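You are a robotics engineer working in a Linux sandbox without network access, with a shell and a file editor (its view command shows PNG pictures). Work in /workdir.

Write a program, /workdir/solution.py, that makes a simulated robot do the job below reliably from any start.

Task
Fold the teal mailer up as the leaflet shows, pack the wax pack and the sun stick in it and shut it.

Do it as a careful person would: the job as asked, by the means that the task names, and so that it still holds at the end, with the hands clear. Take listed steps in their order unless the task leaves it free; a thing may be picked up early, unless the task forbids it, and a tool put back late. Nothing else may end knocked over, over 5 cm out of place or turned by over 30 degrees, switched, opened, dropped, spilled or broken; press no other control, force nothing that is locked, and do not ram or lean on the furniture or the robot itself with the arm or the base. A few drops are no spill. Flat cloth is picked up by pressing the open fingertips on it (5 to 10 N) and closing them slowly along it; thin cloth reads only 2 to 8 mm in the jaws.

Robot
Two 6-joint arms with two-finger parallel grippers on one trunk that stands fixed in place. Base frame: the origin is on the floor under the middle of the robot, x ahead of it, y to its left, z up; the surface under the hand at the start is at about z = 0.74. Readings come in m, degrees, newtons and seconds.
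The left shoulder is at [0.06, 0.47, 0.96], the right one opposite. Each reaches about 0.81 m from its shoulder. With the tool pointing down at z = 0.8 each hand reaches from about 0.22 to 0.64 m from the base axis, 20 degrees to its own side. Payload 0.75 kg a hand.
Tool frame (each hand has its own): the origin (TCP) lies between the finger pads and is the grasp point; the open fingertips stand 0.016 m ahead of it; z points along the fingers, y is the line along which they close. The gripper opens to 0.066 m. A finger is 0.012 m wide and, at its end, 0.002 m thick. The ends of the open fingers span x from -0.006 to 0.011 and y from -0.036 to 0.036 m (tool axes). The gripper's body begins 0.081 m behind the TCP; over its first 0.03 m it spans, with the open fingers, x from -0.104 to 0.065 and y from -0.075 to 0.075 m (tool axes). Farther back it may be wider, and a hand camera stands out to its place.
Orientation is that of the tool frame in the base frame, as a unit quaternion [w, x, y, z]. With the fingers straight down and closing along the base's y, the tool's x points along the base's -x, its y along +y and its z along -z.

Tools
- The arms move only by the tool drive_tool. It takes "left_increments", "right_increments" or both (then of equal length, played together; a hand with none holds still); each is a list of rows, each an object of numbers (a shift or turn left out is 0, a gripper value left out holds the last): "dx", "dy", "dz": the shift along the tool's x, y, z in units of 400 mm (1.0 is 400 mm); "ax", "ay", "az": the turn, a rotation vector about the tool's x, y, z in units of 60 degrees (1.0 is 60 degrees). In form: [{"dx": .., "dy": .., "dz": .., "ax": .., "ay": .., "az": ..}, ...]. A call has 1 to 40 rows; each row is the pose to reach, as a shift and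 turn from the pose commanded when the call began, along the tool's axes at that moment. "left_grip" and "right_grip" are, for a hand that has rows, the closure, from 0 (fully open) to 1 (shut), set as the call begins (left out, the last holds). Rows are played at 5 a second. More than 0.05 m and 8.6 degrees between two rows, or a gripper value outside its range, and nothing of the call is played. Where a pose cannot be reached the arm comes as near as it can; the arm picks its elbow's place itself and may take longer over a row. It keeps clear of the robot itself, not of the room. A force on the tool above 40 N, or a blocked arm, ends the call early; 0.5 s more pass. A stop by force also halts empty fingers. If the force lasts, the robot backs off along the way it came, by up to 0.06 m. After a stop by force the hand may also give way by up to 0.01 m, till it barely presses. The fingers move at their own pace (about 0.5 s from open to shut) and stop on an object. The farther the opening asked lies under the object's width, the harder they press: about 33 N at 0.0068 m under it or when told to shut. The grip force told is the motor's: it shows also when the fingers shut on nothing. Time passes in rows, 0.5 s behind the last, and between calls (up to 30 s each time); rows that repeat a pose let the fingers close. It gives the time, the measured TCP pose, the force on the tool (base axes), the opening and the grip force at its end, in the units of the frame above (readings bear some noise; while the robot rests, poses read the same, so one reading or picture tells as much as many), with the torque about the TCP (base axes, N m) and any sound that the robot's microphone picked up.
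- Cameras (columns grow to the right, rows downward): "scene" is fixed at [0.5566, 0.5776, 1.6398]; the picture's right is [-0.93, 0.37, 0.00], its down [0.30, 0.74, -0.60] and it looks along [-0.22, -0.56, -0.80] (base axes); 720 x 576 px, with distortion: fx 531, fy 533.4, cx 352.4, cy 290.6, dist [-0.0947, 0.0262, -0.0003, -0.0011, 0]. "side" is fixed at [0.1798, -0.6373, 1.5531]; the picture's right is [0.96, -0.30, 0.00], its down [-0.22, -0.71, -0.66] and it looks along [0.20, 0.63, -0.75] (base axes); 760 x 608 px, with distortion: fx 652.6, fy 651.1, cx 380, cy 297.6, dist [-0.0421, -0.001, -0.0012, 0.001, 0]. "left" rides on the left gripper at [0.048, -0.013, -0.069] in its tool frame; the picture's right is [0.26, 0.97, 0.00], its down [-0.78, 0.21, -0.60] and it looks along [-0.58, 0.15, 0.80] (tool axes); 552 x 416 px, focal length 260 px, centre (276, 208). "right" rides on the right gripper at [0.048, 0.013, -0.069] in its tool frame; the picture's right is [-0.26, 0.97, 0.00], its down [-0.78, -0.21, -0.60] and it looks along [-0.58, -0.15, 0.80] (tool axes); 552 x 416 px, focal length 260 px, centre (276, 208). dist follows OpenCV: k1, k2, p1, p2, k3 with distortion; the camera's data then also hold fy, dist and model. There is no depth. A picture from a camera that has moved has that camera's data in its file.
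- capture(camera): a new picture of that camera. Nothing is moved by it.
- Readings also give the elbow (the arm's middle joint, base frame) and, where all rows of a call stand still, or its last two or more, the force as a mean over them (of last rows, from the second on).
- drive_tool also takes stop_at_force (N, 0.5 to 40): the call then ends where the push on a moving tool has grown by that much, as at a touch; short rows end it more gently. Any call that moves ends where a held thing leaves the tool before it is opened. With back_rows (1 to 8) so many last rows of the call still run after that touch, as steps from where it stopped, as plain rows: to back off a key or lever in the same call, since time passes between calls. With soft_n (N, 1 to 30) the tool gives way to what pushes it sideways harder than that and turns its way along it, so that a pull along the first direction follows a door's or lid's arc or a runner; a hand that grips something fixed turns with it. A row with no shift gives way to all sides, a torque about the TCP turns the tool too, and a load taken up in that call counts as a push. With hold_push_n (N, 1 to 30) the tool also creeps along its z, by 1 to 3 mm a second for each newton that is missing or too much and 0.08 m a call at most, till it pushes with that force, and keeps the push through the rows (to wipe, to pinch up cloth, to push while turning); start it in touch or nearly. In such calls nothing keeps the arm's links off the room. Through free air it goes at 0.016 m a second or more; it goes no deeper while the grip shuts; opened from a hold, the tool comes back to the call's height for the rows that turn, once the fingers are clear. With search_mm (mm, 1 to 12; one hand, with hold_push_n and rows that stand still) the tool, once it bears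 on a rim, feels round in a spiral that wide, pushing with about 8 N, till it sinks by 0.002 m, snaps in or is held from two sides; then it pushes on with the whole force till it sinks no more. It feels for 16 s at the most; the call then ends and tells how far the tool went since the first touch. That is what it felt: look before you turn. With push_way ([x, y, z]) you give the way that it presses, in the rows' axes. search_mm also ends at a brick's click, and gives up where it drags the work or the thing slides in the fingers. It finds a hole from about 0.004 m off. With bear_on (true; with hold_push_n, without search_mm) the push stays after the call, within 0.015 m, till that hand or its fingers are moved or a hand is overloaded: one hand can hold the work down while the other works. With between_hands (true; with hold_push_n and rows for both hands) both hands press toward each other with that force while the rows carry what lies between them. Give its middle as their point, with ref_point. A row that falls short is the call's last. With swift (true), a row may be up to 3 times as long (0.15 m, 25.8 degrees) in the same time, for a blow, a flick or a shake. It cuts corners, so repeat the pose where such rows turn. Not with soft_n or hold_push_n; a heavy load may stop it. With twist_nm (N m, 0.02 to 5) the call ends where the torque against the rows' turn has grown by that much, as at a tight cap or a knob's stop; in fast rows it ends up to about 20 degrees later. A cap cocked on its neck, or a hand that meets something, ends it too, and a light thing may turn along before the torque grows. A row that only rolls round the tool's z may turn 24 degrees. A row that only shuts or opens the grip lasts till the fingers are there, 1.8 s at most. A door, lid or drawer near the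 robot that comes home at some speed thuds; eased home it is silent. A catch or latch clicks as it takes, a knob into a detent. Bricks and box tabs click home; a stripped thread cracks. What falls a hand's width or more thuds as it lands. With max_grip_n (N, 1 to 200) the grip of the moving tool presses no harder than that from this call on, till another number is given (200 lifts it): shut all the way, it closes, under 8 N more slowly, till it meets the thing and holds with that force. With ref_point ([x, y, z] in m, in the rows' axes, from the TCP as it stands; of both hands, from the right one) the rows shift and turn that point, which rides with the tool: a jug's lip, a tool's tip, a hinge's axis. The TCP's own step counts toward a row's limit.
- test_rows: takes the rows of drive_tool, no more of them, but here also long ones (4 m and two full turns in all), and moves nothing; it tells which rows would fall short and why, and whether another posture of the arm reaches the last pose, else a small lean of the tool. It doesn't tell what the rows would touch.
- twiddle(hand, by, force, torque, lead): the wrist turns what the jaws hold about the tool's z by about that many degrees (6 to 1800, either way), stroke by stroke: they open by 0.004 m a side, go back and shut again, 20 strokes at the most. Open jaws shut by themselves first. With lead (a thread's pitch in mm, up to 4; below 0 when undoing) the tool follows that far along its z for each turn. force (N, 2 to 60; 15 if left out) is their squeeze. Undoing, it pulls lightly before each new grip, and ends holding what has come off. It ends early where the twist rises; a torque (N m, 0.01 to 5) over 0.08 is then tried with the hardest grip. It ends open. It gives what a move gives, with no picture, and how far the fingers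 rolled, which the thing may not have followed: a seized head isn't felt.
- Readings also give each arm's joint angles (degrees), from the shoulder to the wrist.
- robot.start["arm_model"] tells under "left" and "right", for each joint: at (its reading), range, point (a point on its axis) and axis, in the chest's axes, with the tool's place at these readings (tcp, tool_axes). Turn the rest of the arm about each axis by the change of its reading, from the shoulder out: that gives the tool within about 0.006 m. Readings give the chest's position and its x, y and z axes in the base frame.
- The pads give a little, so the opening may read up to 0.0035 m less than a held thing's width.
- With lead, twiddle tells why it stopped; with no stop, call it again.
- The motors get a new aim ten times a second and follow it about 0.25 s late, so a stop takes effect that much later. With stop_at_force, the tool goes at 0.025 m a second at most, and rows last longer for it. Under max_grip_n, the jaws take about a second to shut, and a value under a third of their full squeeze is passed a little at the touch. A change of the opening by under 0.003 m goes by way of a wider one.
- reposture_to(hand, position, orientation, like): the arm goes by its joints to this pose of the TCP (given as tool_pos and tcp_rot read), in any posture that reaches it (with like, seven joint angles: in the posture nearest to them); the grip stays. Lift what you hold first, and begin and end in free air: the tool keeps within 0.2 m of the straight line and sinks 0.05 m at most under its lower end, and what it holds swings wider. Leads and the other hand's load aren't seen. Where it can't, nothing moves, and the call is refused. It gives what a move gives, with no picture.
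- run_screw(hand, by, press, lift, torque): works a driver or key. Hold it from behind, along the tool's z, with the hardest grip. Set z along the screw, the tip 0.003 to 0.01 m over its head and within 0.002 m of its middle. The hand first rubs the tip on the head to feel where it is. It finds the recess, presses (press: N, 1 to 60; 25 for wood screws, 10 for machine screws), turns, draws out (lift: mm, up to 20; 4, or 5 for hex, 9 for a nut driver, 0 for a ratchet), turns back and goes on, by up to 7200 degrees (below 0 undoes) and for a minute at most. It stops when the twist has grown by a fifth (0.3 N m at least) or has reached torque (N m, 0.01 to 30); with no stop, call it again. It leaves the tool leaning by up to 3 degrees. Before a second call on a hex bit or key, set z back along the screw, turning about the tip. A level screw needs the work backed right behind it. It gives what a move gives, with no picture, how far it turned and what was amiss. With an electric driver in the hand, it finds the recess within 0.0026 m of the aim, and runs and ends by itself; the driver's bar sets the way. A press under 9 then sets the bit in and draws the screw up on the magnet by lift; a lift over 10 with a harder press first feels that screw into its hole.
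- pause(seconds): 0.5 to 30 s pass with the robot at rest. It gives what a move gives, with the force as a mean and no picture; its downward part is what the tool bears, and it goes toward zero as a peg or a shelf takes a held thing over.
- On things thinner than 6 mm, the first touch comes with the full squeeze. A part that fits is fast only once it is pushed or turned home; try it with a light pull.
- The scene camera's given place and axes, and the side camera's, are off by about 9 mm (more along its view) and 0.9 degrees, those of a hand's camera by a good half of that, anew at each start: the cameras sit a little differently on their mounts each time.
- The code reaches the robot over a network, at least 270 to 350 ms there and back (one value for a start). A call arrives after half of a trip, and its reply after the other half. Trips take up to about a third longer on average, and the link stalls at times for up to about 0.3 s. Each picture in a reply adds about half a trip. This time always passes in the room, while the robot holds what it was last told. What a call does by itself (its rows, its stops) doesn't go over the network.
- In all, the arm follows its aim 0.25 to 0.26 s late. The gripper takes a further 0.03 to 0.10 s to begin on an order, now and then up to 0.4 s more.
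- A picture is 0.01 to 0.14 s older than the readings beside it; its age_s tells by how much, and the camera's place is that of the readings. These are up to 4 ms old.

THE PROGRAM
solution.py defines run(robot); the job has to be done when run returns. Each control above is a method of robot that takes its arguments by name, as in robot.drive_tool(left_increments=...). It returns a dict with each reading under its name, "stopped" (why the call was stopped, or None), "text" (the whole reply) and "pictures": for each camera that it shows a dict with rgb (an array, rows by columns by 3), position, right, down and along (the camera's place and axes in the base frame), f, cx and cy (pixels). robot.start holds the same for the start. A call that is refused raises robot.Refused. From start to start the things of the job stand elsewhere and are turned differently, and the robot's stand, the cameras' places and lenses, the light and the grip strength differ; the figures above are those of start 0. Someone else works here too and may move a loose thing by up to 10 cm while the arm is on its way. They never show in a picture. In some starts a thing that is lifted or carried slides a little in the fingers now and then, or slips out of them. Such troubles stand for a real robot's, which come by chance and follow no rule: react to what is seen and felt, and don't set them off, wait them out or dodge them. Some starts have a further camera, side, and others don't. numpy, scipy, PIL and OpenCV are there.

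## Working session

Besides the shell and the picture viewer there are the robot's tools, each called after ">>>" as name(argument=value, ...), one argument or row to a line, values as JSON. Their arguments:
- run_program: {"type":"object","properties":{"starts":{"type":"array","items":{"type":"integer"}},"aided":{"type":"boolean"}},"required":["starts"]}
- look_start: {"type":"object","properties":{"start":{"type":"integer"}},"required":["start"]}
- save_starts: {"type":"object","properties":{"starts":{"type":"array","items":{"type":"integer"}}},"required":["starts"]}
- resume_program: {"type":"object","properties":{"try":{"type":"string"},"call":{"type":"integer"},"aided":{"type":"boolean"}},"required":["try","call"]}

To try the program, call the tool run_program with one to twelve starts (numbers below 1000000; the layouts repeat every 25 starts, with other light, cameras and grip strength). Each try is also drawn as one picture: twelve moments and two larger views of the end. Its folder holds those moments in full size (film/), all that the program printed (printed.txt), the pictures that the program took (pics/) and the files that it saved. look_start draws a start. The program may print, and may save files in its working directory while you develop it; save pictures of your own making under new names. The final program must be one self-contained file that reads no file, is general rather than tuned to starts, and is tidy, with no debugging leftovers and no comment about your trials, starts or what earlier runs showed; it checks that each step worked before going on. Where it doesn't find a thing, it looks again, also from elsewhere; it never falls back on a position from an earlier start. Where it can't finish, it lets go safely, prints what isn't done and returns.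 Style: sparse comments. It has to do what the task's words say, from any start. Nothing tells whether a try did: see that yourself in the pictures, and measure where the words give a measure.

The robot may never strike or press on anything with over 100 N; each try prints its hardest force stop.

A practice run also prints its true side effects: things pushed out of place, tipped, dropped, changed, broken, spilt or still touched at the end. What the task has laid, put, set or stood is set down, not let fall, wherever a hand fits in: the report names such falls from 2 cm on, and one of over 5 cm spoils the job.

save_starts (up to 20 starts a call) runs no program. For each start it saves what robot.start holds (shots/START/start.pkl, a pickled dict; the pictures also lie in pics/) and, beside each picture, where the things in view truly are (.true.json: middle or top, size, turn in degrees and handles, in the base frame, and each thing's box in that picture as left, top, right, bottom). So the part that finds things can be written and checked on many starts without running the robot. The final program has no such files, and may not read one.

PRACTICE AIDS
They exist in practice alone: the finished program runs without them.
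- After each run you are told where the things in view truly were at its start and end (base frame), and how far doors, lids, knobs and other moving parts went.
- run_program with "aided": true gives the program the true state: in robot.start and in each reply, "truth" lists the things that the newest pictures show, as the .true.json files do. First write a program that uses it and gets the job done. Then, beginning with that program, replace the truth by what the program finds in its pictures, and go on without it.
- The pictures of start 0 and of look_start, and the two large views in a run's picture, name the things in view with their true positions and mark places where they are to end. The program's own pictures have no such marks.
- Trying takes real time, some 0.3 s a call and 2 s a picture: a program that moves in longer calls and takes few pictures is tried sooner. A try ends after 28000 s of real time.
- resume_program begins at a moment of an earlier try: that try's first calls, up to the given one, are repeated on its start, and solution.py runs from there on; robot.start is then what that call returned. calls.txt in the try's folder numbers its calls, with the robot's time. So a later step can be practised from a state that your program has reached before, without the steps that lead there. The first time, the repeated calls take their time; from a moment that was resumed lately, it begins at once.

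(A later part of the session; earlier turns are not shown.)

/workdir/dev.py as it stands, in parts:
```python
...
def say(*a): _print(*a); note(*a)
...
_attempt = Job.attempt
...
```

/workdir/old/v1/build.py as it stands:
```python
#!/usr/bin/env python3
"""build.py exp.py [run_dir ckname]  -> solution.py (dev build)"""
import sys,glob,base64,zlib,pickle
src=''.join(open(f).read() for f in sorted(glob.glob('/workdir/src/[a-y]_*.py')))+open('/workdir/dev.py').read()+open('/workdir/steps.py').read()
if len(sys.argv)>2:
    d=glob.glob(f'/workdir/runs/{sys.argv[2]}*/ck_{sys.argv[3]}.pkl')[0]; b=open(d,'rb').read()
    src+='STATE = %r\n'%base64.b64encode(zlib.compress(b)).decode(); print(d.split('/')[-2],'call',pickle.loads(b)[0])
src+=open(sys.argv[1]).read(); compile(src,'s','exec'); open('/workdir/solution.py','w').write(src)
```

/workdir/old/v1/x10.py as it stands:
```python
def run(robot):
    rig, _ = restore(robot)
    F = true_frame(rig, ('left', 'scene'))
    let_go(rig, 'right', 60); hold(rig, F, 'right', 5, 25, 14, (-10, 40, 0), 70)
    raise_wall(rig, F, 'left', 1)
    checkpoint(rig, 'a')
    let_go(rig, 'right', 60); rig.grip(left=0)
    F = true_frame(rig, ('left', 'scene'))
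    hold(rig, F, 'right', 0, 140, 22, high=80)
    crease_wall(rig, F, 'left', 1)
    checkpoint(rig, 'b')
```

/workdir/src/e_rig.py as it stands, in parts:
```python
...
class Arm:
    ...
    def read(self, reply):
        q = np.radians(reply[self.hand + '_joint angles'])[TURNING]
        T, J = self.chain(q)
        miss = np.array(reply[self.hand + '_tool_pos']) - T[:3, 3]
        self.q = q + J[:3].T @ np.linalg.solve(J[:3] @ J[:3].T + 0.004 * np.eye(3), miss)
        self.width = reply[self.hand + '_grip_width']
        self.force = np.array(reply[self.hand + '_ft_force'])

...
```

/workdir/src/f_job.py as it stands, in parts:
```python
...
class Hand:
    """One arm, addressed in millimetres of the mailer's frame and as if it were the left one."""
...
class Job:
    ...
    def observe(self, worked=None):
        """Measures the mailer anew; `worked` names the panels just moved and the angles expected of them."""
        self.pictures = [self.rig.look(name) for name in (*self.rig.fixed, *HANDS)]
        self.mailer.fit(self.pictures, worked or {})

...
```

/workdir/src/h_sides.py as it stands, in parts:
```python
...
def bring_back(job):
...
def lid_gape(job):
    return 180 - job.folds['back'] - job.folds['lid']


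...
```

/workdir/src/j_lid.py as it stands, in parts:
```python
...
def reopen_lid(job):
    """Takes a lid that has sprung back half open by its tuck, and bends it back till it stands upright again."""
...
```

```bash
cd /workdir && cat src/j_lid.py && cat x10.py && cat build.py
```

```text
SIDELONG = (-90, 67, 180)
ASTRIDE = 34


def grip_lid(job, hand):
    x, angles = lid_x(job, 151), (-90, 52, 180)
    hand.go(hand.at((x, 170, 190), angles), jaws=60)
    hand.go(hand.at((x, 70, 170), angles), hand.at((x, 10, 151), angles), speed=80, within=2)
    hand.grip(0)
    hand.bear(15)


def on_wing(job, hand, angle, width):
    point = lid_x(job, 106) - 40 * sin(angle) + 3.6 * cos(angle) - 1.2, 72 + 40 * cos(angle) + 3.5 * sin(angle), 106
    return hand.at(point, SIDELONG, width / 2, (-cos(angle), -sin(angle), 0))


def fold_wing(job, hand):
    """Sweeps the wing round with one finger and pinches it flat on the lid, which then stays held."""
    x, width = lid_x(job, 106), 56
    hand.go(hand.at((x + 22, 170, 150), SIDELONG, width / 2), spin=45, jaws=width)
    hand.go(hand.at((x + 18, 112, 106), SIDELONG, width / 2), within=2)
    hand.go(*[on_wing(job, hand, angle, width) for angle in (0, 25, 50, 75, 100, 125, 150, 165)], speed=40)
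    hand.go(hand.at((x - 1.5, 32, 106), SIDELONG), speed=45, hold=4, jaws=0)
    if hand.arm.width < 4 * MM:
        raise Trouble(f'the {hand.name} wing is not between the fingers')
    job.mailer.hold({hand.own('wing'): 95})
    hand.bear(15)


def release_wing(job, hand):
    hand.bear(0)
    hand.go(on_wing(job, hand, 130, 60), speed=60, jaws=60)
    hand.go(on_wing(job, hand, 95, 60), on_wing(job, hand, 60, 60), hand.at((lid_x(job, 106) - 5, 170, 150), SIDELONG))
    hand.aside()


def fold_tuck(job, hand):
    x = lid_x(job, 158.5)

    def turned(fold, y=49, z=191):
        T, push = hand.at((x, y, z), (-90, 76, 180))
        return about(place(job.frame, np.array([x, 0, 158.5]) * MM), -job.frame[:3, 1] * np.radians(fold)) @ T, push
    hand.bear(0)
    hand.go(hand.at((x, 60, 185), (-90, 60, 180)), turned(0), jaws=26, within=2)
    hand.grip(0)
    hand.go(*map(turned, (20, 40, 60, 80, 100, 118)), spin=40)
    job.let_set(3)
    hand.go(*map(turned, (100, 85, 70)), spin=40)
    hand.grip(30, rows=2)
    hand.go(turned(70, 140, 215))


def square_wing(job, hand):
    """Eases an overfolded wing back to a right angle between the nearly shut jaws."""
    angles, x = (0, 58, 180), lid_x(job, 116)
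    hand.aside(PACKING, jaws=33)
    hand.go(hand.at((x - 85, 170, 150), angles), hand.at((x - 85, 65, 140), angles), hand.at((x - 62, 65, 116), angles), spin=45)
    hand.go(hand.at((x - 36, 65, 114), angles), speed=50)
    hand.go(hand.at((x - 36, 71, 114), angles), within=1.2)
    hand.grip(5, rows=2)
    hand.grip(20, rows=1)
    hand.go(hand.at((x - 70, 71, 122), angles), hand.at((x - 85, 170, 150), angles))
    hand.aside(PACKING)


def flaps_are_in(job):
    return job.folds['left wing'] > 75 and job.folds['right wing'] > 75 and job.folds['tuck'] > 45


def fold_flaps(job):
    left, right = job.left, job.right
    job.observe()
    bring_back(job)
    for hand in (left, right):
        hand.aside(SIDELONG)
    job.observe()
    tuck_is_flat = job.folds['tuck'] <= 45
    if tuck_is_flat:
        grip_lid(job, right)
    fold_wing(job, left)
    if tuck_is_flat:
        fold_tuck(job, right)
    fold_wing(job, right)
    job.let_set(8)
    for hand in (right, left):
        release_wing(job, hand)
    job.observe({'tuck': 66})
    for hand in (left, right):
        square_wing(job, hand)
    job.observe()


def on_lid(job, hand, gape, inset, forward, off=2.5, push=1.0):
    """The rear finger on the lid, `inset` from its ridge, with the lid `gape` degrees open."""
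    normal = np.array([sin(gape), cos(gape)])
    x, z = [np.interp(gape, (80, 90), (49, lid_x(job, 64))), 64] + (94.5 - inset) * np.array([-cos(gape), sin(gape)]) + off * normal
    angles = leaning(forward, np.interp(gape, (30, 90), (15, 32)))
    return hand.at((x, 20, z), angles, ASTRIDE / 2, (-push * normal[0], 0, -push * normal[1]))


def astride(job, hand, gape, fold):
    """One finger on the lid and the other on the tuck, bending it in by `fold` degrees."""
    forward = np.interp(gape, (25, 50, 90), (28, 8, -8))
    inset = (2.5 + ASTRIDE * sin(gape - fold + forward) - 2.5 * cos(fold)) / -sin(fold)
    return on_lid(job, hand, gape, inset, forward)


def on_tuck(job, hand, gape, fold, y=49):
    """The jaws across the tuck, from the side."""
    x, z = 49 - 94.5 * cos(gape), 64 + 94.5 * sin(gape)
    T, push = hand.at((x, y, z + 32), (-90, 76, 180))
    return about(place(job.frame, np.array([x, 0, z]) * MM), -job.frame[:3, 1] * np.radians(90 - gape + fold)) @ T, push


def reopen_lid(job):
    """Takes a lid that has sprung back half open by its tuck, and bends it back till it stands upright again."""
    hand, holder = job.right, job.left
    holder.aside(LEANING_IN, jaws=0)
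    hand.aside(SIDELONG, jaws=34)
    job.observe({'tuck': 55})
    gape, fold = lid_gape(job), job.folds['tuck']
    press_on_side(holder, 81)
    hand.go(on_tuck(job, hand, gape, fold, 150), on_tuck(job, hand, gape, fold, 95), spin=45, within=2)
    hand.go(on_tuck(job, hand, gape, fold), speed=50)
    hand.grip(0)
    if hand.arm.width < 0.4 * MM:
        raise Trouble('the tuck is not between the fingers')
    hand.go(*[on_tuck(job, hand, *stage) for stage in np.linspace((gape, fold), (132, 98), 7)[1:]], speed=60)
    job.let_set(10)
    hand.go(*[on_tuck(job, hand, *stage) for stage in ((118, 90), (104, 76), (90, 62))], speed=60)
    hand.grip(30, rows=2)
    hand.go(on_tuck(job, hand, 90, 62, 140))
    holder.lift(40)
    for each in (hand, holder):
        each.aside()
    job.observe({'lid': 0, 'tuck': 58})
    bring_back(job)


def shut_lid(job):
    hand, holder = job.left, job.right
    if 25 < lid_gape(job) < 70:
        reopen_lid(job)
    holder.aside(LEANING_IN, jaws=0)
    hand.aside(leaning(0, 45), jaws=ASTRIDE)
    job.observe()
    press_on_side(holder, 81)
    gape = lid_gape(job)
    if gape > 25:
        hand.go(hand.at((20, 170, 225), leaning(0, 45)), on_lid(job, hand, gape, -38, -8, 7), spin=45, within=2)
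        hand.go(on_lid(job, hand, gape, -16, -8, 7), on_lid(job, hand, gape, 8, -8, 5), speed=30)
        stages = (78, 110), (66, 118), (54, 122), (42, 122), (34, 120), (27, 116)
        hand.go(*[astride(job, hand, *stage) for stage in stages if stage[0] < gape], speed=30)
        lag = np.clip(job.rig.miss(hand.name)[2] / MM, 0, 10)
        hand.go(astride(job, hand, 24 - lag, 114), on_lid(job, hand, 20, 26, 10), speed=30)
    else:
        hand.go(hand.at((-20, 100, 140), leaning(0, 15)), on_lid(job, hand, gape + 10, 22, -4))
    hand.go(on_lid(job, hand, 16, 22, -4), on_lid(job, hand, 7, 22, -8), on_lid(job, hand, -1, 22, -8, push=6), speed=20)
    job.let_set(25)
    for each in (hand, holder):
        each.lift(60)
        each.aside()
    job.observe({'lid': 180 - job.folds['back'], 'tuck': 90, 'left wing': 90, 'right wing': 90})


WATCH=['shut_lid','reopen_lid']; CAMS=['side']; SPLIT=3
def adopt(robot):
    job=resume(robot); rig=job.rig
    for h,arm in rig.arms.items():
        r=robot.reposture_to(hand=h,position=[float(x) for x in np.array(robot.start[h+'_tool_pos'])+[0,0,0.03]],orientation=[float(x) for x in robot.start[h+'_tcp_rot']],like=[float(x) for x in robot.start[h+'_joint angles']])
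        arm.read(r); arm.told=read_pose(r,h); arm.aimed=arm.q.copy(); arm.lead=np.zeros(6); arm.push=NO_PUSH
    for c in ('scene','side','left','right'): rig.look(c)
    F,K=true_mailer(rig.robot.truth); job.mailer.frame=F; job.folds.update(K); note(K)
    return job
def sabotage(job):
    hand,holder=job.left,job.right
    holder.aside(LEANING_IN, jaws=0); hand.aside(leaning(0, 45), jaws=0); job.observe(); press_on_side(holder, 81)
    def f(g,i,fw,off=2.5,push=1.0):
        n=np.array([sin(g),cos(g)]); x,z=[49,64]+(94.5-i)*np.array([-cos(g),sin(g)])+off*n
        return hand.at((x,20,z),leaning(fw,np.interp(g,(30,90),(15,32))),0,(-push*n[0],0,-push*n[1]))
    hand.go(hand.at((40, 170, 225), leaning(0, 45)), f(92,-38,-8,12), f(92,10,-8,12), spin=45)
    hand.go(*[f(g,14,-8) for g in (80,65,50,35,20,8)], f(0,14,-8,push=6), speed=50)
    job.let_set(25)
    for each in (hand, holder): each.lift(60); each.aside()
    job.observe({'lid': 180 - job.folds['back'], 'tuck': 90, 'left wing': 90, 'right wing': 90})
_shut=shut_lid
def run(robot):
    job=adopt(robot)
    for h in job.hands.values():
        job.mailer.hold({h.own('outer'): 90, h.own('top'): 88, h.own('inner'): 92, h.own('front ear'): 90, h.own('back ear'): 90, h.own('wing'): 95})
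    if SAB: sabotage(job)
    if OFF is not None:
        at=Hand.at
        Hand.at=lambda hand,point,*a,**k: at(hand,np.array(point)+(np.array(OFF) if hand.name=='left' else 0),*a,**k)
    _attempt(job,'lid',partial(shut_lid,job),lambda: lid_gape(job)<7,N)
    say('gape',lid_gape(job))
N=1; SAB=True; OFF=None
#!/usr/bin/env python3
"""build.py final | build.py 'python settings' [run_prefix index] -> solution.py"""
import sys,glob,base64,zlib,pickle
src=''.join(open(f).read() for f in sorted(glob.glob('/workdir/src/[a-z]_*.py')))
if sys.argv[1]!='final':
    src+=open('/workdir/dev.py').read()
    if len(sys.argv)>2:
        d=glob.glob(f'/workdir/runs/{sys.argv[2]}*/ck_{sys.argv[3]}.pkl')[0]; b=open(d,'rb').read()
        src+='STATE = %r\n'%base64.b64encode(zlib.compress(b)).decode(); print(d.split('/')[-2],'call',pickle.loads(b)['calls'])
    src+=(open(sys.argv[1]).read() if sys.argv[1].endswith('.py') else sys.argv[1])+'\n'
compile(src,'s','exec'); open('/workdir/solution.py','w').write(src)
```

```bash
cd /workdir && diff old/src_c/j_lid.py src/j_lid.py; cat src/z_run.py; cat src/f_job.py; sed -i 's/^N=1; SAB=True; OFF=None/N=1; SAB=False; OFF=None/' x10.py && ./build.py x10.py 088_start519 1
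```

```text
108a109,140
> def on_tuck(job, hand, gape, fold, y=49):
>     """The jaws across the tuck, from the side."""
>     x, z = 49 - 94.5 * cos(gape), 64 + 94.5 * sin(gape)
>     T, push = hand.at((x, y, z + 32), (-90, 76, 180))
>     return about(place(job.frame, np.array([x, 0, z]) * MM), -job.frame[:3, 1] * np.radians(90 - gape + fold)) @ T, push
> 
> 
> def reopen_lid(job):
>     """Takes a lid that has sprung back half open by its tuck, and bends it back till it stands upright again."""
>     hand, holder = job.right, job.left
>     holder.aside(LEANING_IN, jaws=0)
>     hand.aside(SIDELONG, jaws=34)
>     job.observe({'tuck': 55})
>     gape, fold = lid_gape(job), job.folds['tuck']
>     press_on_side(holder, 81)
>     hand.go(on_tuck(job, hand, gape, fold, 150), on_tuck(job, hand, gape, fold, 95), spin=45, within=2)
>     hand.go(on_tuck(job, hand, gape, fold), speed=50)
>     hand.grip(0)
>     if hand.arm.width < 0.4 * MM:
>         raise Trouble('the tuck is not between the fingers')
>     hand.go(*[on_tuck(job, hand, *stage) for stage in np.linspace((gape, fold), (132, 98), 7)[1:]], speed=60)
>     job.let_set(10)
>     hand.go(*[on_tuck(job, hand, *stage) for stage in ((118, 90), (104, 76), (90, 62))], speed=60)
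>     hand.grip(30, rows=2)
>     hand.go(on_tuck(job, hand, 90, 62, 140))
>     holder.lift(40)
>     for each in (hand, holder):
>         each.aside()
>     job.observe({'lid': 0, 'tuck': 58})
>     bring_back(job)
> 
> 
110a143,144
>     if 25 < lid_gape(job) < 70:
>         reopen_lid(job)
119,121c153,156
<         stages = (78, 110), (66, 118), (54, 124), (42, 124), (34, 122), (27, 114)
<         hand.go(*[astride(job, hand, *stage) for stage in stages if stage[0] < gape],
<                 on_lid(job, hand, 22, 26, 10), speed=30)
---
>         stages = (78, 110), (66, 118), (54, 122), (42, 122), (34, 120), (27, 116)
>         hand.go(*[astride(job, hand, *stage) for stage in stages if stage[0] < gape], speed=30)
>         lag = np.clip(job.rig.miss(hand.name)[2] / MM, 0, 10)
>         hand.go(astride(job, hand, 24 - lag, 114), on_lid(job, hand, 20, 26, 10), speed=30)
def stages(job):
    """What is to be done, in the leaflet's order: name, step, and the test that it is done."""
    yield 'finding the mailer', partial(survey, job), lambda: all(item.frame is not None for item in job.items)
    for item in job.items:
        yield f'making room for the {item.name}', partial(park, job, item), partial(is_parked, item)
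    yield 'raising the back wall', partial(raise_wall, job, 1), lambda: job.folds['back'] > 55
    yield 'raising the front wall', partial(raise_wall, job, -1), lambda: job.folds['front'] > 55
    for hand in (job.left, job.right):
        yield f'folding the {hand.name} ears', partial(fold_ears, job, hand), lambda hand=hand: not unfolded_ears(job, hand)
    for hand in (job.right, job.left):
        yield f'folding the {hand.name} side', partial(fold_side, job, hand), partial(side_is_up, job, hand)
    for item in job.items:
        yield f'packing the {item.name}', partial(pack, job, item), partial(is_packed, job, item)
    yield 'folding the wings and the tuck', partial(fold_flaps, job), partial(flaps_are_in, job)
    yield 'shutting the lid', partial(shut_lid, job), lambda: lid_gape(job) < 7


def work(job):
    plan = list(stages(job))
    for index, stage in enumerate(plan):
        if not job.attempt(*stage):
            print('Not done:', '; '.join(name for name, *_ in plan[index:]))
            return
    print('The mailer is folded, packed and shut.')


def run(robot):
    work(Job(robot))
BASE = on_table(0, 0, 0)
HAND_CORNERS = np.array([(-110, 22, -90), (-110, -22, -90), (68, 0, -68), (5, 77, -72), (5, -77, -72)]) * MM


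def pointing(heading, tilt, roll=0.0):
    """Tool axes: fingers `tilt` degrees off straight down toward `heading`; at roll 0 the jaws are level."""
    return (turn(UP * np.radians(heading)) @ turn([0, -np.radians(tilt), 0])
            @ np.diag([-1.0, 1, -1]) @ turn(UP * np.radians(roll)))


def leaning(forward, inward):
    """Angles of a tool that points down, leans by so much and closes along x."""
    R = aim([np.tan(np.radians(forward)), -np.tan(np.radians(inward)), -1], [1, 0, 0])
    heading, tilt = np.degrees(np.arctan2(R[1, 2], R[0, 2])), np.degrees(np.arccos(-R[2, 2]))
    return heading, tilt, np.degrees(turn_of(pointing(heading, tilt).T @ R)[2])


class Hand:
    """One arm, addressed in millimetres of the mailer's frame and as if it were the left one."""

    def __init__(self, job, name):
        self.job, self.rig, self.arm = job, job.rig, job.rig.arms[name]
        self.name, self.side = name, SIDES[name]

    @property
    def other(self):
        return self.job.hands[OTHER[self.name]]

    def own(self, panel):
        return f'{self.name} {panel}'

    def at(self, point, angles, finger=0.0, push=NO_PUSH, frame=None, inward=0.0, back=0.0):
        """Pose and push with the fingertip at `point`; `finger` is that tip's distance from the jaws' middle.

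        `inward` and `back` lean the tool further, about the fingertip.
        """
        frame, mirror = self.job.frame if frame is None else frame, np.array([1, self.side, 1])
        R = turn(np.radians([self.side * inward, back, 0])) @ pointing(self.side * angles[0], angles[1], self.side * angles[2])
        tip = TIP + [0, self.side * finger * MM, 0]
        return frame @ pose(mirror * point * MM - R @ tip, R), frame[:3, :3] @ (mirror * push)

    def tip(self):
        return place(inv(self.job.frame) @ self.arm.now, TIP) / MM * [1, self.side, 1]

    def reaches(self, T):
        try:
            self.arm.solve(T, self.arm.aimed)
        except Trouble:
            return False
        return True

    def closure(self, width):
        return {} if width is None else {self.name + '_grip': float(np.clip(1 - width * MM / FULL_WIDTH, 0, 1))}

    def go(self, *way, jaws=None, within=None, **options):
        self.rig.move(**{self.name: list(way)}, **self.closure(jaws), **options)
        if within:
            self.rig.settle(self.name, within=within)

    def grip(self, width, rows=3, **options):
        self.rig.drive({self.name: [self.arm.command] * rows}, **self.closure(width), **options)

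    def bear(self, force):
        self.go((self.arm.goal, -force * UP))

    def lift(self, height):
        T = self.arm.goal
        self.go((shifted(T, 2 * MM * UP), NO_PUSH), (shifted(T, height * MM * UP), NO_PUSH), speed=60)

    def aside(self, angles=None, jaws=None):
        """To a place beside the mailer where the wrist is free to swing, and there to these angles."""
        frame = on_table(np.clip(self.job.frame[0, 3], 0.37, 0.42), self.job.frame[1, 3], 0)
        T, _ = self.at((-20, 240, 130), angles or (0, 0, 0), frame=frame)
        way = [(shifted(self.arm.goal, place(T, TIP) - place(self.arm.goal, TIP)), NO_PUSH)]
        if not self.reaches(way[0][0]):
            way = [(T, NO_PUSH)]
        elif angles:
            way.append((T, NO_PUSH))
        self.go(*way, speed=160, spin=50, swing=True)
        if jaws is not None and abs(jaws * MM - self.arm.width) > 2 * MM:
            self.grip(jaws, rows=1)


class Job:
    def __init__(self, robot):
        self.rig = Rig(robot)
        self.hands = {name: Hand(self, name) for name in HANDS}
        self.left, self.right = self.hands.values()
        self.items = items()
        self.mailer = Mailer(on_table(0.38, 0, 0))
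        self.leaflet = np.zeros((0, 2))
        self.pictures = []

    @property
    def frame(self):
        return self.mailer.frame

    @property
    def folds(self):
        return self.mailer.folds

    def together(self, way, **options):
        self.rig.move(*map(way, self.hands.values()), **options)

    def let_set(self, seconds):
        """A crease that is held for a while springs back less."""
        self.rig.robot.pause(seconds=seconds)

    def observe(self, worked=None):
        """Measures the mailer anew; `worked` names the panels just moved and the angles expected of them."""
        self.pictures = [self.rig.look(name) for name in (*self.rig.fixed, *HANDS)]
        self.mailer.fit(self.pictures, worked or {})

    def room(self, low, high):
        """How far ahead (mm) the leaflet begins between these distances to the left."""
        x, y = self.leaflet.T / MM
        return x[(y > low) & (y < high)].min(initial=800)

    def is_cramped(self, T):
        """Whether a hand at this pose comes near the robot's stand or the leaflet."""
        for x, y, z in place(T, HAND_CORNERS) / MM:
            if (x < 195 and z < 850) or x > self.room(y - 40, y + 40) + 0.3 * (z - TABLE / MM) - 25:
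                return True
        return False

    def withdraw(self):
        """Lets go of whatever the hands are at and takes them aside."""
        for hand in sorted(self.hands.values(), key=lambda hand: -hand.tip()[2]):
            try:
                if hand.tip()[1] < 225:
                    hand.bear(0)
                    hand.grip(max(hand.arm.width / MM + 4, 25), max_grip_n=200)
                    T = hand.arm.goal
                    back = shifted(T, -0.07 * T[:3, 2])
                    hand.go((back, NO_PUSH), (shifted(back, max(0.0, 0.09 - hand.tip()[2] * MM) * UP), NO_PUSH), speed=60)
                hand.aside()
            except Trouble as trouble:
                print(f'withdrawing: {trouble}')
        self.rig.carrying = False
        self.mailer.held.discard('front')

    def attempt(self, what, step, done, tries=7):
        for _ in range(tries):
            if done():
                return True
            try:
                step()
            except Trouble as trouble:
                print(f'{what}: {trouble}')
                self.withdraw()
                self.observe(dict(self.folds))
                for item in self.items:
                    item.find(self.pictures)
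        return done()


SURVEY = (((-40, 80, 190), (0, 5, 0)), ((-70, 60, 110), (0, 25, 30)), ((-20, 110, 90), (-90, 15, 0)),
          ((0, 170, 60), (-100, 40, 0)), ((-20, 150, 70), (-100, 45, -80)), ((20, 100, 80), (-125, 30, -70)),
          ((-60, 120, 70), (-80, 15, -100)))


def stand_back(hand):
    """The pose at which the arm hides the least of the table's middle from the fixed cameras."""
    middle = place(BASE, np.mgrid[280:620:20, -200:201:20, 0:1].reshape(3, -1).T * MM)
    eyes = [np.array(hand.rig.robot.start['pictures'][name]['position']) for name in hand.rig.fixed]
    spots = [hand.at((x, y, z), (0, 0, 0), frame=BASE) for z in (230, 330) for x in (270, 340, 410) for y in (430, 345, 260, 500)]

    def hidden(spot):
        q = hand.arm.solve(spot[0], hand.arm.aimed)
        return sum(hand.arm.hides(q, eye, middle) for eye in eyes)
    return min((spot for spot in spots if hand.reaches(spot[0])), key=hidden, default=spots[0])


def note_view(rig, picture, coarse):
    """Adds a picture of the flat blank to the calibration."""
    blank = on_table(*rig.blanks[-1])
    if coarse:
        blank = find_blank([picture], rig.blanks[-1][2])[0]
    seen, weight, count = view_of_blank(picture, blank)
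    if count >= 50:
        rig.views.append((picture, len(rig.blanks) - 1, seen, weight))


def survey(job):
    """Learns the errors of arms and cameras from views of the flat blank, and where the leaflet stands."""
    rig = job.rig
    rig.move(*map(stand_back, job.hands.values()), speed=200, spin=40, swing=True, left_grip=0.0, right_grip=0.0)
    pictures = [rig.look(name) for name in rig.fixed]
    blank, match = find_blank(pictures[:1])
    if match < 0.4:
        blank, match = find_blank(pictures + [rig.look(name) for name in HANDS])
    if match < 0.4:
        raise Trouble('the flat mailer is not to be seen')
    rig.views, rig.blanks = [], [np.r_[blank[:2, 3], yaw_of(blank)]]
    for picture in pictures:
        note_view(rig, picture, True)
    above = on_table(np.clip(blank[0, 3], 0.36, 0.39), np.clip(blank[1, 3], -0.05, 0.05), 0)
    for hand in job.hands.values():
        for i, (point, angles) in enumerate(SURVEY):
            hand.go(hand.at(point, angles, frame=above), speed=200, spin=40, hold=1, swing=True)
            picture = rig.look(hand.name)
            mount = camera_on_hand(picture, hand.arm.mount, hand.arm.width)
            if mount is not None:
                hand.arm.mount_errors.append(mount)
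            note_view(rig, picture, i == 0)
            misfits = rig.calibrate()
        hand.go(stand_back(hand), speed=200, spin=40, swing=True)
    blank = on_table(*rig.blanks[0])
    again = rig.look('scene')
    seen, _, count = view_of_blank(again, blank)
    moved = np.linalg.norm((again.pose @ inv(seen) - blank)[:2, 3]) > 6 * MM
    if count < 50 or moved or len(rig.views) < 10 or np.median(misfits) > 5:
        raise Trouble('the views of the flat mailer do not agree')
    job.mailer = Mailer(blank)
    job.leaflet = find_leaflet([rig.posed(view[0]) for view in rig.views])
    job.observe()
    for item in job.items:
        seek(job, item)


088_start519 call 38
```

>>> resume_program(
  try="087_start519",
  call=646,
  aided=true,
)

```text
start 519: the program ran to its end; ended at 1515 s after 44 calls; force stops 0; side effects: none; picture: runs/091_start519/film.png
truly, at the start (base frame, m): teal mailer middle [0.412, -0.06, 0.741], turned 102.0 degrees; wax pack middle [0.317, 0.288, 0.75], turned 150.0 degrees; teal mailer inside top [0.408, -0.061, 0.743], turned 102.0 degrees; sun stick middle [0.355, -0.314, 0.749], turned -104.0 degrees; teal mailer right inner wall middle [0.372, 0.12, 0.741], turned to -0.0 degrees (shut 90.0, open 0.0); teal mailer right wall top middle [0.379, 0.086, 0.741], turned to -0.0 degrees (shut 90.0, open 0.0); teal mailer right outer wall middle [0.387, 0.052, 0.741], turned to -0.0 degrees (shut 90.0, open 0.0); teal mailer right back ear middle [0.313, 0.022, 0.741], turned to 0.0 degrees (shut 90.0, open 0.0); teal mailer right front ear middle [0.467, 0.056, 0.741], turned to -0.0 degrees (shut 90.0, open 0.0); teal mailer right lid wing middle [0.236, -0.001, 0.741], turned to 0.0 degrees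 (shut 90.0, open 0.0); teal mailer left inner wall middle [0.451, -0.239, 0.741], turned to -0.0 degrees (shut 90.0, open 0.0); teal mailer left wall top middle [0.444, -0.206, 0.741], turned to -0.0 degrees (shut 90.0, open 0.0); teal mailer left back ear middle [0.356, -0.176, 0.741], turned to 0.0 degrees (shut 90.0, open 0.0); teal mailer left outer wall middle [0.436, -0.172, 0.741], turned to -0.0 degrees (shut 90.0, open 0.0); teal mailer back wall middle [0.333, -0.077, 0.741], turned to -0.0 degrees (shut 90.0, open 0.0); teal mailer left lid wing middle [0.277, -0.187, 0.741], turned to 0.0 degrees (shut 90.0, open 0.0)
truly, at the end (base frame, m): teal mailer middle [0.403, -0.01, 0.741], turned -88.0 degrees; teal mailer left wall top middle [0.4, 0.07, 0.804], turned to 91.8 degrees (shut 90.0, open 0.0); teal mailer right wall top middle [0.406, -0.09, 0.804], turned to 93.6 degrees (shut 90.0, open 0.0); teal mailer left outer wall middle [0.4, 0.073, 0.773], turned to 89.6 degrees (shut 90.0, open 0.0); teal mailer left inner wall middle [0.4, 0.066, 0.774], turned to 87.6 degrees (shut 90.0, open 0.0); teal mailer right outer wall middle [0.406, -0.094, 0.773], turned to 89.6 degrees (shut 90.0, open 0.0); teal mailer left lid wing middle [0.402, 0.061, 0.779], turned to 93.4 degrees (shut 90.0, open 0.0); teal mailer right inner wall middle [0.406, -0.086, 0.773], turned to 85.7 degrees (shut 90.0, open 0.0); teal mailer right lid wing middle [0.407, -0.081, 0.779], turned to 92.7 degrees (shut 90.0, open 0.0); teal mailer lid middle [0.403, -0.01, 0.802], turned to 91.5 degrees (shut 90.0, open 0.0); teal mailer tuck flap middle [0.356, -0.012, 0.772], turned to 88.1 degrees (shut 90.0, open 0.0); teal mailer front wall middle [0.353, -0.012, 0.773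], turned to 88.9 degrees (shut 90.0, open 0.0); teal mailer back wall middle [0.451, -0.008, 0.773], turned to 91.2 degrees (shut 90.0, open 0.0)
truly, parts that move: teal mailer right inner wall turns from 90 (shut) to 0 (open) degrees: -0 at the start, -0 to 85.7 on the way, 85.7 at the end; teal mailer right wall top turns from 90 (shut) to 0 (open) degrees: -0 at the start, -0 to 93.7 on the way, 93.6 at the end; teal mailer right outer wall turns from 90 (shut) to 0 (open) degrees: -0 at the start, -0 to 89.6 on the way, 89.6 at the end; teal mailer right back ear turns from 90 (shut) to 0 (open) degrees: 0 at the start, 0 to 89.4 on the way, 89.4 at the end; teal mailer right front ear turns from 90 (shut) to 0 (open) degrees: -0 at the start, -0 to 89.4 on the way, 89.4 at the end; teal mailer right lid wing turns from 90 (shut) to 0 (open) degrees: 0 at the start, 0 to 92.7 on the way, 92.7 at the end; teal mailer left inner wall turns from 90 (shut) to 0 (open) degrees: -0 at the start, -0 to 87.6 on the way, 87.6 at the end; teal mailer left wall top turns from 90 (shut) to 0 (open) degrees: -0 at the start, -0 to 91.8 on the way, 91.8 at the end
gape -0.4085037776903704
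```

```bash
cd /workdir && python3 - <<'E'
s=open('src/j_lid.py').read()
s=s.replace("""    if 25 < lid_gape(job) < 70:
        reopen_lid(job)
    holder.aside""","""    if 25 < lid_gape(job) < 70:
        reopen_lid(job)
    if lid_gape(job) >= 70:
        bring_back(job)
    holder.aside""").replace("""    job.observe({'lid': 0, 'tuck': 58})
    bring_back(job)
""","""    job.observe({'lid': 0, 'tuck': 58})
""")
open('src/j_lid.py','w').write(s)
s=open('x10.py').read()
s=s.replace("""    _attempt(job,'lid',partial(shut_lid,job),lambda: lid_gape(job)<7,N)
""","""    _attempt(job,'lid',partial(shut_lid,job),lambda: lid_gape(job)<7,1)
    say('gape',lid_gape(job))
    if OFF is not None: Hand.at=at
    _attempt(job,'lid',partial(shut_lid,job),lambda: lid_gape(job)<7,N)
""").replace("N=1; SAB=False; OFF=None","N=1; SAB=False; OFF=(-7,0,6)")
open('x10.py','w').write(s)
E
grep -n "def bring_back" -A42 src/*.py | cut -d- -f3- ; grep -n "def lid_gape" -A5 src/*.py; grep -n "def press_on_side" -A12 src/*.py; cat runs/091*/full.txt | tail -30; ./build.py x10.py 088_start519 1
```

```text
src/h_sides.py:50:def bring_back(job):
    if is_astray(job):
        hand = job.left if job.frame[1, 3] > 0 else job.right
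        hand.aside(CLAMPING, jaws=33)
        job.observe()
        clamp_front(job, hand)
        unclamp_front(job, hand)
        job.observe()


def lid_gape(job):
    return 180 - job.folds['back'] - job.folds['lid']


def lid_x(job, z):
    """Where the standing lid is at this height."""
    return 49 + 63 * cos(job.folds['back']) - (z - 64) / np.tan(np.radians(lid_gape(job)))


def stand_back_wall(job, hand):
    """Takes the lid by its foot and sets the wall upright, the lid leaning back out of the side flaps' way."""
    def spot(x, y, z):
        return hand.at((x, y, z), UPRIGHTING, back=7)
    way = (150, 190), (95, 150), (58, 80)
    hand.aside(CLAMPING, jaws=60)
    hand.go(*[spot(lid_x(job, min(z + 20, 160)), y, z) for y, z in way], spin=45)
    hand.go(spot(51, 58, 80), speed=30, jaws=12, within=1.2)
    hand.grip(0, rows=18)
    hand.grip(40)
    hand.go(*[spot(51 + (z - 80) * sin(7), y, z) for y, z in way[1::-1]])


def free_edge_height(job, hand):
    return on_inner_wall(*[job.folds[hand.own(panel)] for panel in SIDE_PANELS], 60)[0][1]


def lift_side(job, hand):
    """Bends up the inner wall, slides a finger under it and lifts the whole side flap."""
    x, angles = -28, (-88, 52, -90)

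    def spot(y, z, push=(0, 0)):
        return hand.at((x, y, z), angles, FINGER, (0, *push))
    for top in (40, 46, 52):
src/h_sides.py:60:def lid_gape(job):
src/h_sides.py-61-    return 180 - job.folds['back'] - job.folds['lid']
src/h_sides.py-62-
src/h_sides.py-63-
src/h_sides.py-64-def lid_x(job, z):
src/h_sides.py-65-    """Where the standing lid is at this height."""
src/h_sides.py:153:def press_on_side(hand, y):
src/h_sides.py-154-    hand.go(hand.at((-15, 130, 100), LEANING_IN), hand.at((-15, y, 76), LEANING_IN), within=1.2)
src/h_sides.py-155-    hand.go(hand.at((-15, y, 67), LEANING_IN), hand.at((-15, y, 67), LEANING_IN, push=-12 * UP), speed=30, hold=2)
src/h_sides.py-156-
src/h_sides.py-157-
src/h_sides.py-158-def side_is_up(job, hand):
src/h_sides.py-159-    return hand.own('inner') in job.mailer.held
src/h_sides.py-160-
src/h_sides.py-161-
src/h_sides.py-162-def fold_side(job, hand):
src/h_sides.py-163-    outer, top, inner = map(hand.own, SIDE_PANELS)
src/h_sides.py-164-    hand.aside(EDGEWISE, jaws=OPEN)
src/h_sides.py-165-    hand.other.aside(CLAMPING, jaws=33)
{'left wing': 93.4, 'right wing': 92.7, 'left top': 91.8, 'right top': 93.7, 'right outer': 89.6, 'left outer': 89.5, 'right inner': 85.7, 'left inner': 87.6, 'tuck': 67.3, 'lid': 1.6, 'front': 89.3, 'back': 87.0}
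[51] shut_lid:1823 F=89 B=87 Tk=67 lo=90 lt=92 li=88 lfe=89 lbe=90 lw=93 ro=90 rt=94 ri=86 rfe=89 rbe=89 rw=93 | 403 -10 2  || err 0.2 -0.2 -0.4 rt-6 ri+6
     [58] shut_lid:1827 l tip [ 44.7  20.1 196.5] miss [ 0.1 -1.  -1.6] f [-11.  10.  -2.] w 33.8  | 403 -10 2/0
     [60] shut_lid:1828 l tip [ 41.4  16.8 160.5] miss [-0.5 -4.3  8.4] f [ 2. -0.  5.] w 33.9 Tk=92 | 403 -10 2/0
     [62] shut_lid:1830 l tip [ -0.6  16.3 129.1] miss [ 2.7 -3.  13.7] f [ 7. -7.  4.] w 34.4 Tk=110 Lid=26 B=91 | 403 -10 2/0
     [64] shut_lid:1830 l tip [-23.7  13.1  96.9] miss [-0.7 -5.   8.3] f [-1. -1.  7.] w 34.4 Lid=55 | 403 -10 2/0
     [66] shut_lid:1832 l tip [-27.6  18.5  91. ] miss [ 3.7 -0.8  4. ] f [-6.  9.  1.] w 33.9 Tk=106 Lid=64 | 403 -10 2/0
     [68] shut_lid:1835 l tip [-35.6  20.6  67.8] miss [ 4.7 -0.   0.3] f [ 2. -3.  4.] w 33.5 Lid=90 Tk=90 | 403 -10 2/0
     [71] shut_lid:1838 l tip [-35.6  21.1 129.8] miss [4.8 0.5 2.4] f [ 1.  1. -5.] w 33.7  | 403 -10 2/0
     [74] shut_lid:1838 r tip [-12.2  79.5 132.3] miss [ 2.8 -1.5  5.3] f [-1.  1. -6.] w 0.0  | 403 -10 2/0
[80] shut_lid:1840  | 403 -10 2  || err 0.3 0.1 -0.2 rt-6 ri+6
gape -0.4085037776903704
088_start519 call 38
```

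>>> resume_program(
  try="087_start519",
  call=646,
  aided=true,
)

```text
start 519: the program ran to its end; ended at 1703 s after 127 calls; force stops 0; side effects: none; picture: runs/092_start519/film.png
truly, at the start (base frame, m): teal mailer middle [0.412, -0.06, 0.741], turned 102.0 degrees; wax pack middle [0.317, 0.288, 0.75], turned 150.0 degrees; teal mailer inside top [0.408, -0.061, 0.743], turned 102.0 degrees; sun stick middle [0.355, -0.314, 0.749], turned -104.0 degrees; teal mailer right inner wall middle [0.372, 0.12, 0.741], turned to -0.0 degrees (shut 90.0, open 0.0); teal mailer right wall top middle [0.379, 0.086, 0.741], turned to -0.0 degrees (shut 90.0, open 0.0); teal mailer right outer wall middle [0.387, 0.052, 0.741], turned to -0.0 degrees (shut 90.0, open 0.0); teal mailer right back ear middle [0.313, 0.022, 0.741], turned to 0.0 degrees (shut 90.0, open 0.0); teal mailer right front ear middle [0.467, 0.056, 0.741], turned to -0.0 degrees (shut 90.0, open 0.0); teal mailer right lid wing middle [0.236, -0.001, 0.741], turned to 0.0 degrees (shut 90.0, open 0.0); teal mailer left inner wall middle [0.451, -0.239, 0.741], turned to -0.0 degrees (shut 90.0, open 0.0); teal mailer left wall top middle [0.444, -0.206, 0.741], turned to -0.0 degrees (shut 90.0, open 0.0); teal mailer left back ear middle [0.356, -0.176, 0.741], turned to 0.0 degrees (shut 90.0, open 0.0); teal mailer left outer wall middle [0.436, -0.172, 0.741], turned to -0.0 degrees (shut 90.0, open 0.0); teal mailer back wall middle [0.333, -0.077, 0.741], turned to -0.0 degrees (shut 90.0, open 0.0); teal mailer left lid wing middle [0.277, -0.187, 0.741], turned to 0.0 degrees (shut 90.0, open 0.0)
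truly, at the end (base frame, m): teal mailer middle [0.388, 0.001, 0.741], turned -87.0 degrees; wax pack middle [0.393, 0.027, 0.753], turned 0.0 degrees; teal mailer inside top [0.392, 0.002, 0.743], turned -87.0 degrees; sun stick middle [0.398, -0.034, 0.752], turned 12.0 degrees; teal mailer left lid wing middle [0.402, 0.073, 0.835], turned to 93.4 degrees (shut 90.0, open 0.0); teal mailer left wall top middle [0.384, 0.082, 0.805], turned to 79.7 degrees (shut 90.0, open 0.0); teal mailer left outer wall middle [0.384, 0.085, 0.773], turned to 89.5 degrees (shut 90.0, open 0.0); teal mailer left back ear middle [0.417, 0.083, 0.775], turned to 89.3 degrees (shut 90.0, open 0.0); teal mailer left inner wall middle [0.384, 0.078, 0.775], turned to 99.6 degrees (shut 90.0, open 0.0); teal mailer left front ear middle [0.351, 0.08, 0.775], turned to 89.4 degrees (shut 90.0, open 0.0); teal mailer right wall top middle [0.393, -0.079, 0.805], turned to 76.7 degrees (shut 90.0, open 0.0); teal mailer right lid wing middle [0.409, -0.069, 0.835], turned to 92.7 degrees (shut 90.0, open 0.0); teal mailer right outer wall middle [0.393, -0.082, 0.773], turned to 89.6 degrees (shut 90.0, open 0.0); teal mailer right front ear middle [0.36, -0.08, 0.775], turned to 89.7 degrees (shut 90.0, open 0.0); teal mailer right inner wall middle [0.392, -0.075, 0.775], turned to 102.5 degrees (shut 90.0, open 0.0); teal mailer tuck flap middle [0.376, 0.001, 0.885], turned to 67.4 degrees (shut 90.0, open 0.0)
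truly, parts that move: teal mailer right inner wall turns from 90 (shut) to 0 (open) degrees: -0 at the start, -0 to 102.5 on the way, 102.5 at the end; teal mailer right wall top turns from 90 (shut) to 0 (open) degrees: -0 at the start, -0 to 93.7 on the way, 76.7 at the end; teal mailer right outer wall turns from 90 (shut) to 0 (open) degrees: -0 at the start, -0 to 89.8 on the way, 89.6 at the end; teal mailer right back ear turns from 90 (shut) to 0 (open) degrees: 0 at the start, 0 to 90.3 on the way, 89.6 at the end; teal mailer right front ear turns from 90 (shut) to 0 (open) degrees: -0 at the start, -0 to 89.7 on the way, 89.7 at the end; teal mailer right lid wing turns from 90 (shut) to 0 (open) degrees: 0 at the start, 0 to 92.7 on the way, 92.7 at the end; teal mailer left inner wall turns from 90 (shut) to 0 (open) degrees: -0 at the start, -0 to 99.6 on the way, 99.6 at the end; teal mailer left wall top turns from 90 (shut) to 0 (open) degrees: -0 at the start, -0 to 91.8 on the way, 79.7 at the end
gape 42.53491866937814
gape 62.49037584684024
```

```bash
cd /workdir && cat runs/092*/full.txt | cut -c1-230
```

```text
{'left wing': 93.4, 'right wing': 92.7, 'left top': 91.8, 'right top': 93.7, 'left outer': 89.5, 'right outer': 89.6, 'left inner': 87.6, 'right inner': 85.7, 'tuck': 67.3, 'lid': 1.6, 'front': 89.3, 'back': 87.0}
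[51] shut_lid:1824 F=89 B=87 Tk=67 lo=90 lt=92 li=88 lfe=89 lbe=90 lw=93 ro=90 rt=94 ri=86 rfe=89 rbe=90 rw=93 | 403 -10 2  || err -0.1 -0.2 -0.4 rt-6 ri+6
     [58] shut_lid:1828 l tip [ 39.   20.9 204.7] miss [ 1.4 -0.1  0.7] f [-11.  10.  -2.] w 33.6  | 403 -10 2/0
     [60] shut_lid:1829 l tip [ 33.7  16.6 165.7] miss [-1.1 -4.5  7.6] f [ 3. -2.  4.] w 33.6 Tk=85 | 403 -10 2/0
     [62] shut_lid:1831 l tip [ -7.1  13.9 151.3] miss [ 3.2 -5.4 29.9] f [ 2. -0. 13.] w 33.5 Tk=79 Lid=24 | 403 -10 2/0
     [64] shut_lid:1831 l tip [-35.2  11.8 102.6] miss [-5.1 -6.3  8. ] f [-2. -1.  7.] w 33.5 Tk=73 Lid=66 | 412 -12 -3/0
     [66] shut_lid:1833 l tip [-39.3  14.8 100. ] miss [-1.  -4.5  7. ] f [-6.  8.  3.] w 33.5 Tk=70 Lid=71 | 414 -13 -4/0
     [68] shut_lid:1836 l tip [-51.8  18.7  75.9] miss [-4.4 -1.9  2.4] f [-7.  7.  7.] w 32.9 Tk=55 Lid=86 | 414 -13 -4/0
     [71] shut_lid:1839 l tip [-45.9  18.8 137.1] miss [ 1.5 -1.8  3.7] f [-0. -0. -5.] w 33.7 Tk=64 Lid=53 | 414 -13 -4/0
     [74] shut_lid:1839 r tip [-11.8  79.1 132.5] miss [ 3.2 -1.9  5.5] f [-0.  1. -5.] w 0.1  | 414 -13 -5/0
[80] shut_lid:1841  | 414 -13 -5  || err 0.8 0.3 0.4 rt-6 ri+6
gape 42.53491866937814
[88] reopen_lid:1797  | 414 -13 -5  || err 0.6 0.6 0.3 rt-6 ri+6
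     [99] reopen_lid:1800 r tip [-49.7  92.9 120.6] miss [ 1.1 -2.1  4.8] f [0. 1. 4.] w 34.0  | 414 -13 -4/0
     [101] reopen_lid:1801 r tip [-48.   45.4 123.5] miss [ 2.8 -3.6  7.7] f [-3.  5.  5.] w 34.0  | 414 -13 -4/0
     [104] reopen_lid:1805 r tip [  8.6  44.5 164.2] miss [-3.8 -4.5  2.3] f [-3.  1. -8.] w 1.9 Tk=76 Lid=12 | 413 -15 -5/1
     [106] reopen_lid:1805 r tip [ 84.4  45.  160.5] miss [-1.3 -4.   8.4] f [-9.  6.  3.] w 2.0 Tk=93 Lid=-31 | 414 -15 -5/1
     [109] reopen_lid:1807 r tip [ 20.7  46.3 175.8] miss [-0.1 -2.7  2.3] f [ 8. -6. -9.] w 1.9 Tk=58 Lid=9 | 413 -15 -5/1
     [112] reopen_lid:1809 r tip [ 23.6 136.3 179.4] miss [ 2.8 -3.7  5.9] f [ 6. -3. -6.] w 30.0 Lid=6 | 413 -15 -5/0
     [114] reopen_lid:1810 l tip [-12.8  78.6 114.2] miss [ 2.3 -2.5  7.2] f [-1.  1. -6.] w 0.0  | 413 -15 -5/0
[121] reopen_lid:1813 B=84 | 413 -15 -5  || err 0.4 -0.6 -0.4 rt-6 ri+6
[130] shut_lid:1824  | 413 -15 -5  || err 0.5 -0.5 -0.1 rt-6 ri+6
     [141] shut_lid:1828 l tip [ 46.8  22.3 192.3] miss [ 1.5  1.2 -5.9] f [ 16. -12.   1.] w 34.1  | 413 -15 -5/0
     [143] shut_lid:1829 l tip [ 45.1  19.7 159.8] miss [ 1.6 -1.4  7.5] f [ 16. -10.   2.] w 34.2 Tk=92 | 413 -15 -5/0
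     [145] shut_lid:1831 l tip [ -3.3  15.9 123. ] miss [ 0.  -3.5  7.6] f [ 9. -7.  1.] w 33.9 Tk=103 Lid=41 | 413 -15 -5/0
     [147] shut_lid:1831 l tip [-21.1  14.1  99.7] miss [ 2.  -4.  11.1] f [ 5. -7.  2.] w 33.9 Tk=99 Lid=61 | 413 -15 -5/0
     [149] shut_lid:1833 l tip [-23.   15.3 100.9] miss [ 8.3 -3.9 13.9] f [-4.  5.  4.] w 34.0 Tk=92 Lid=64 F=84 | 413 -15 -5/0
     [151] shut_lid:1836 l tip [-22.1  16.6 104. ] miss [18.3 -4.  36.6] f [ 5. -2. 30.] w 32.7 rt=90 Tk=88 ri=90 | 413 -15 -5/0
     [154] shut_lid:1839 l tip [-32.2  23.1 129.5] miss [8.2 2.5 2. ] f [ 0.  1. -5.] w 33.6 rt=77 Tk=67 ri=102 Lid=49 lt=80 F=80 li=100 | 393 -9 5/0
     [157] shut_lid:1839 r tip [-13.   77.4 133.5] miss [ 2.  -3.6  6.5] f [ 0.  1. -7.] w 0.1 Lid=37 B=80 | 388 1 3/0
[163] shut_lid:1841  | 388 1 3  || err 0.9 -0.0 -0.3 lt+8 li-8 rt+11 ri-11
gape 62.49037584684024
```

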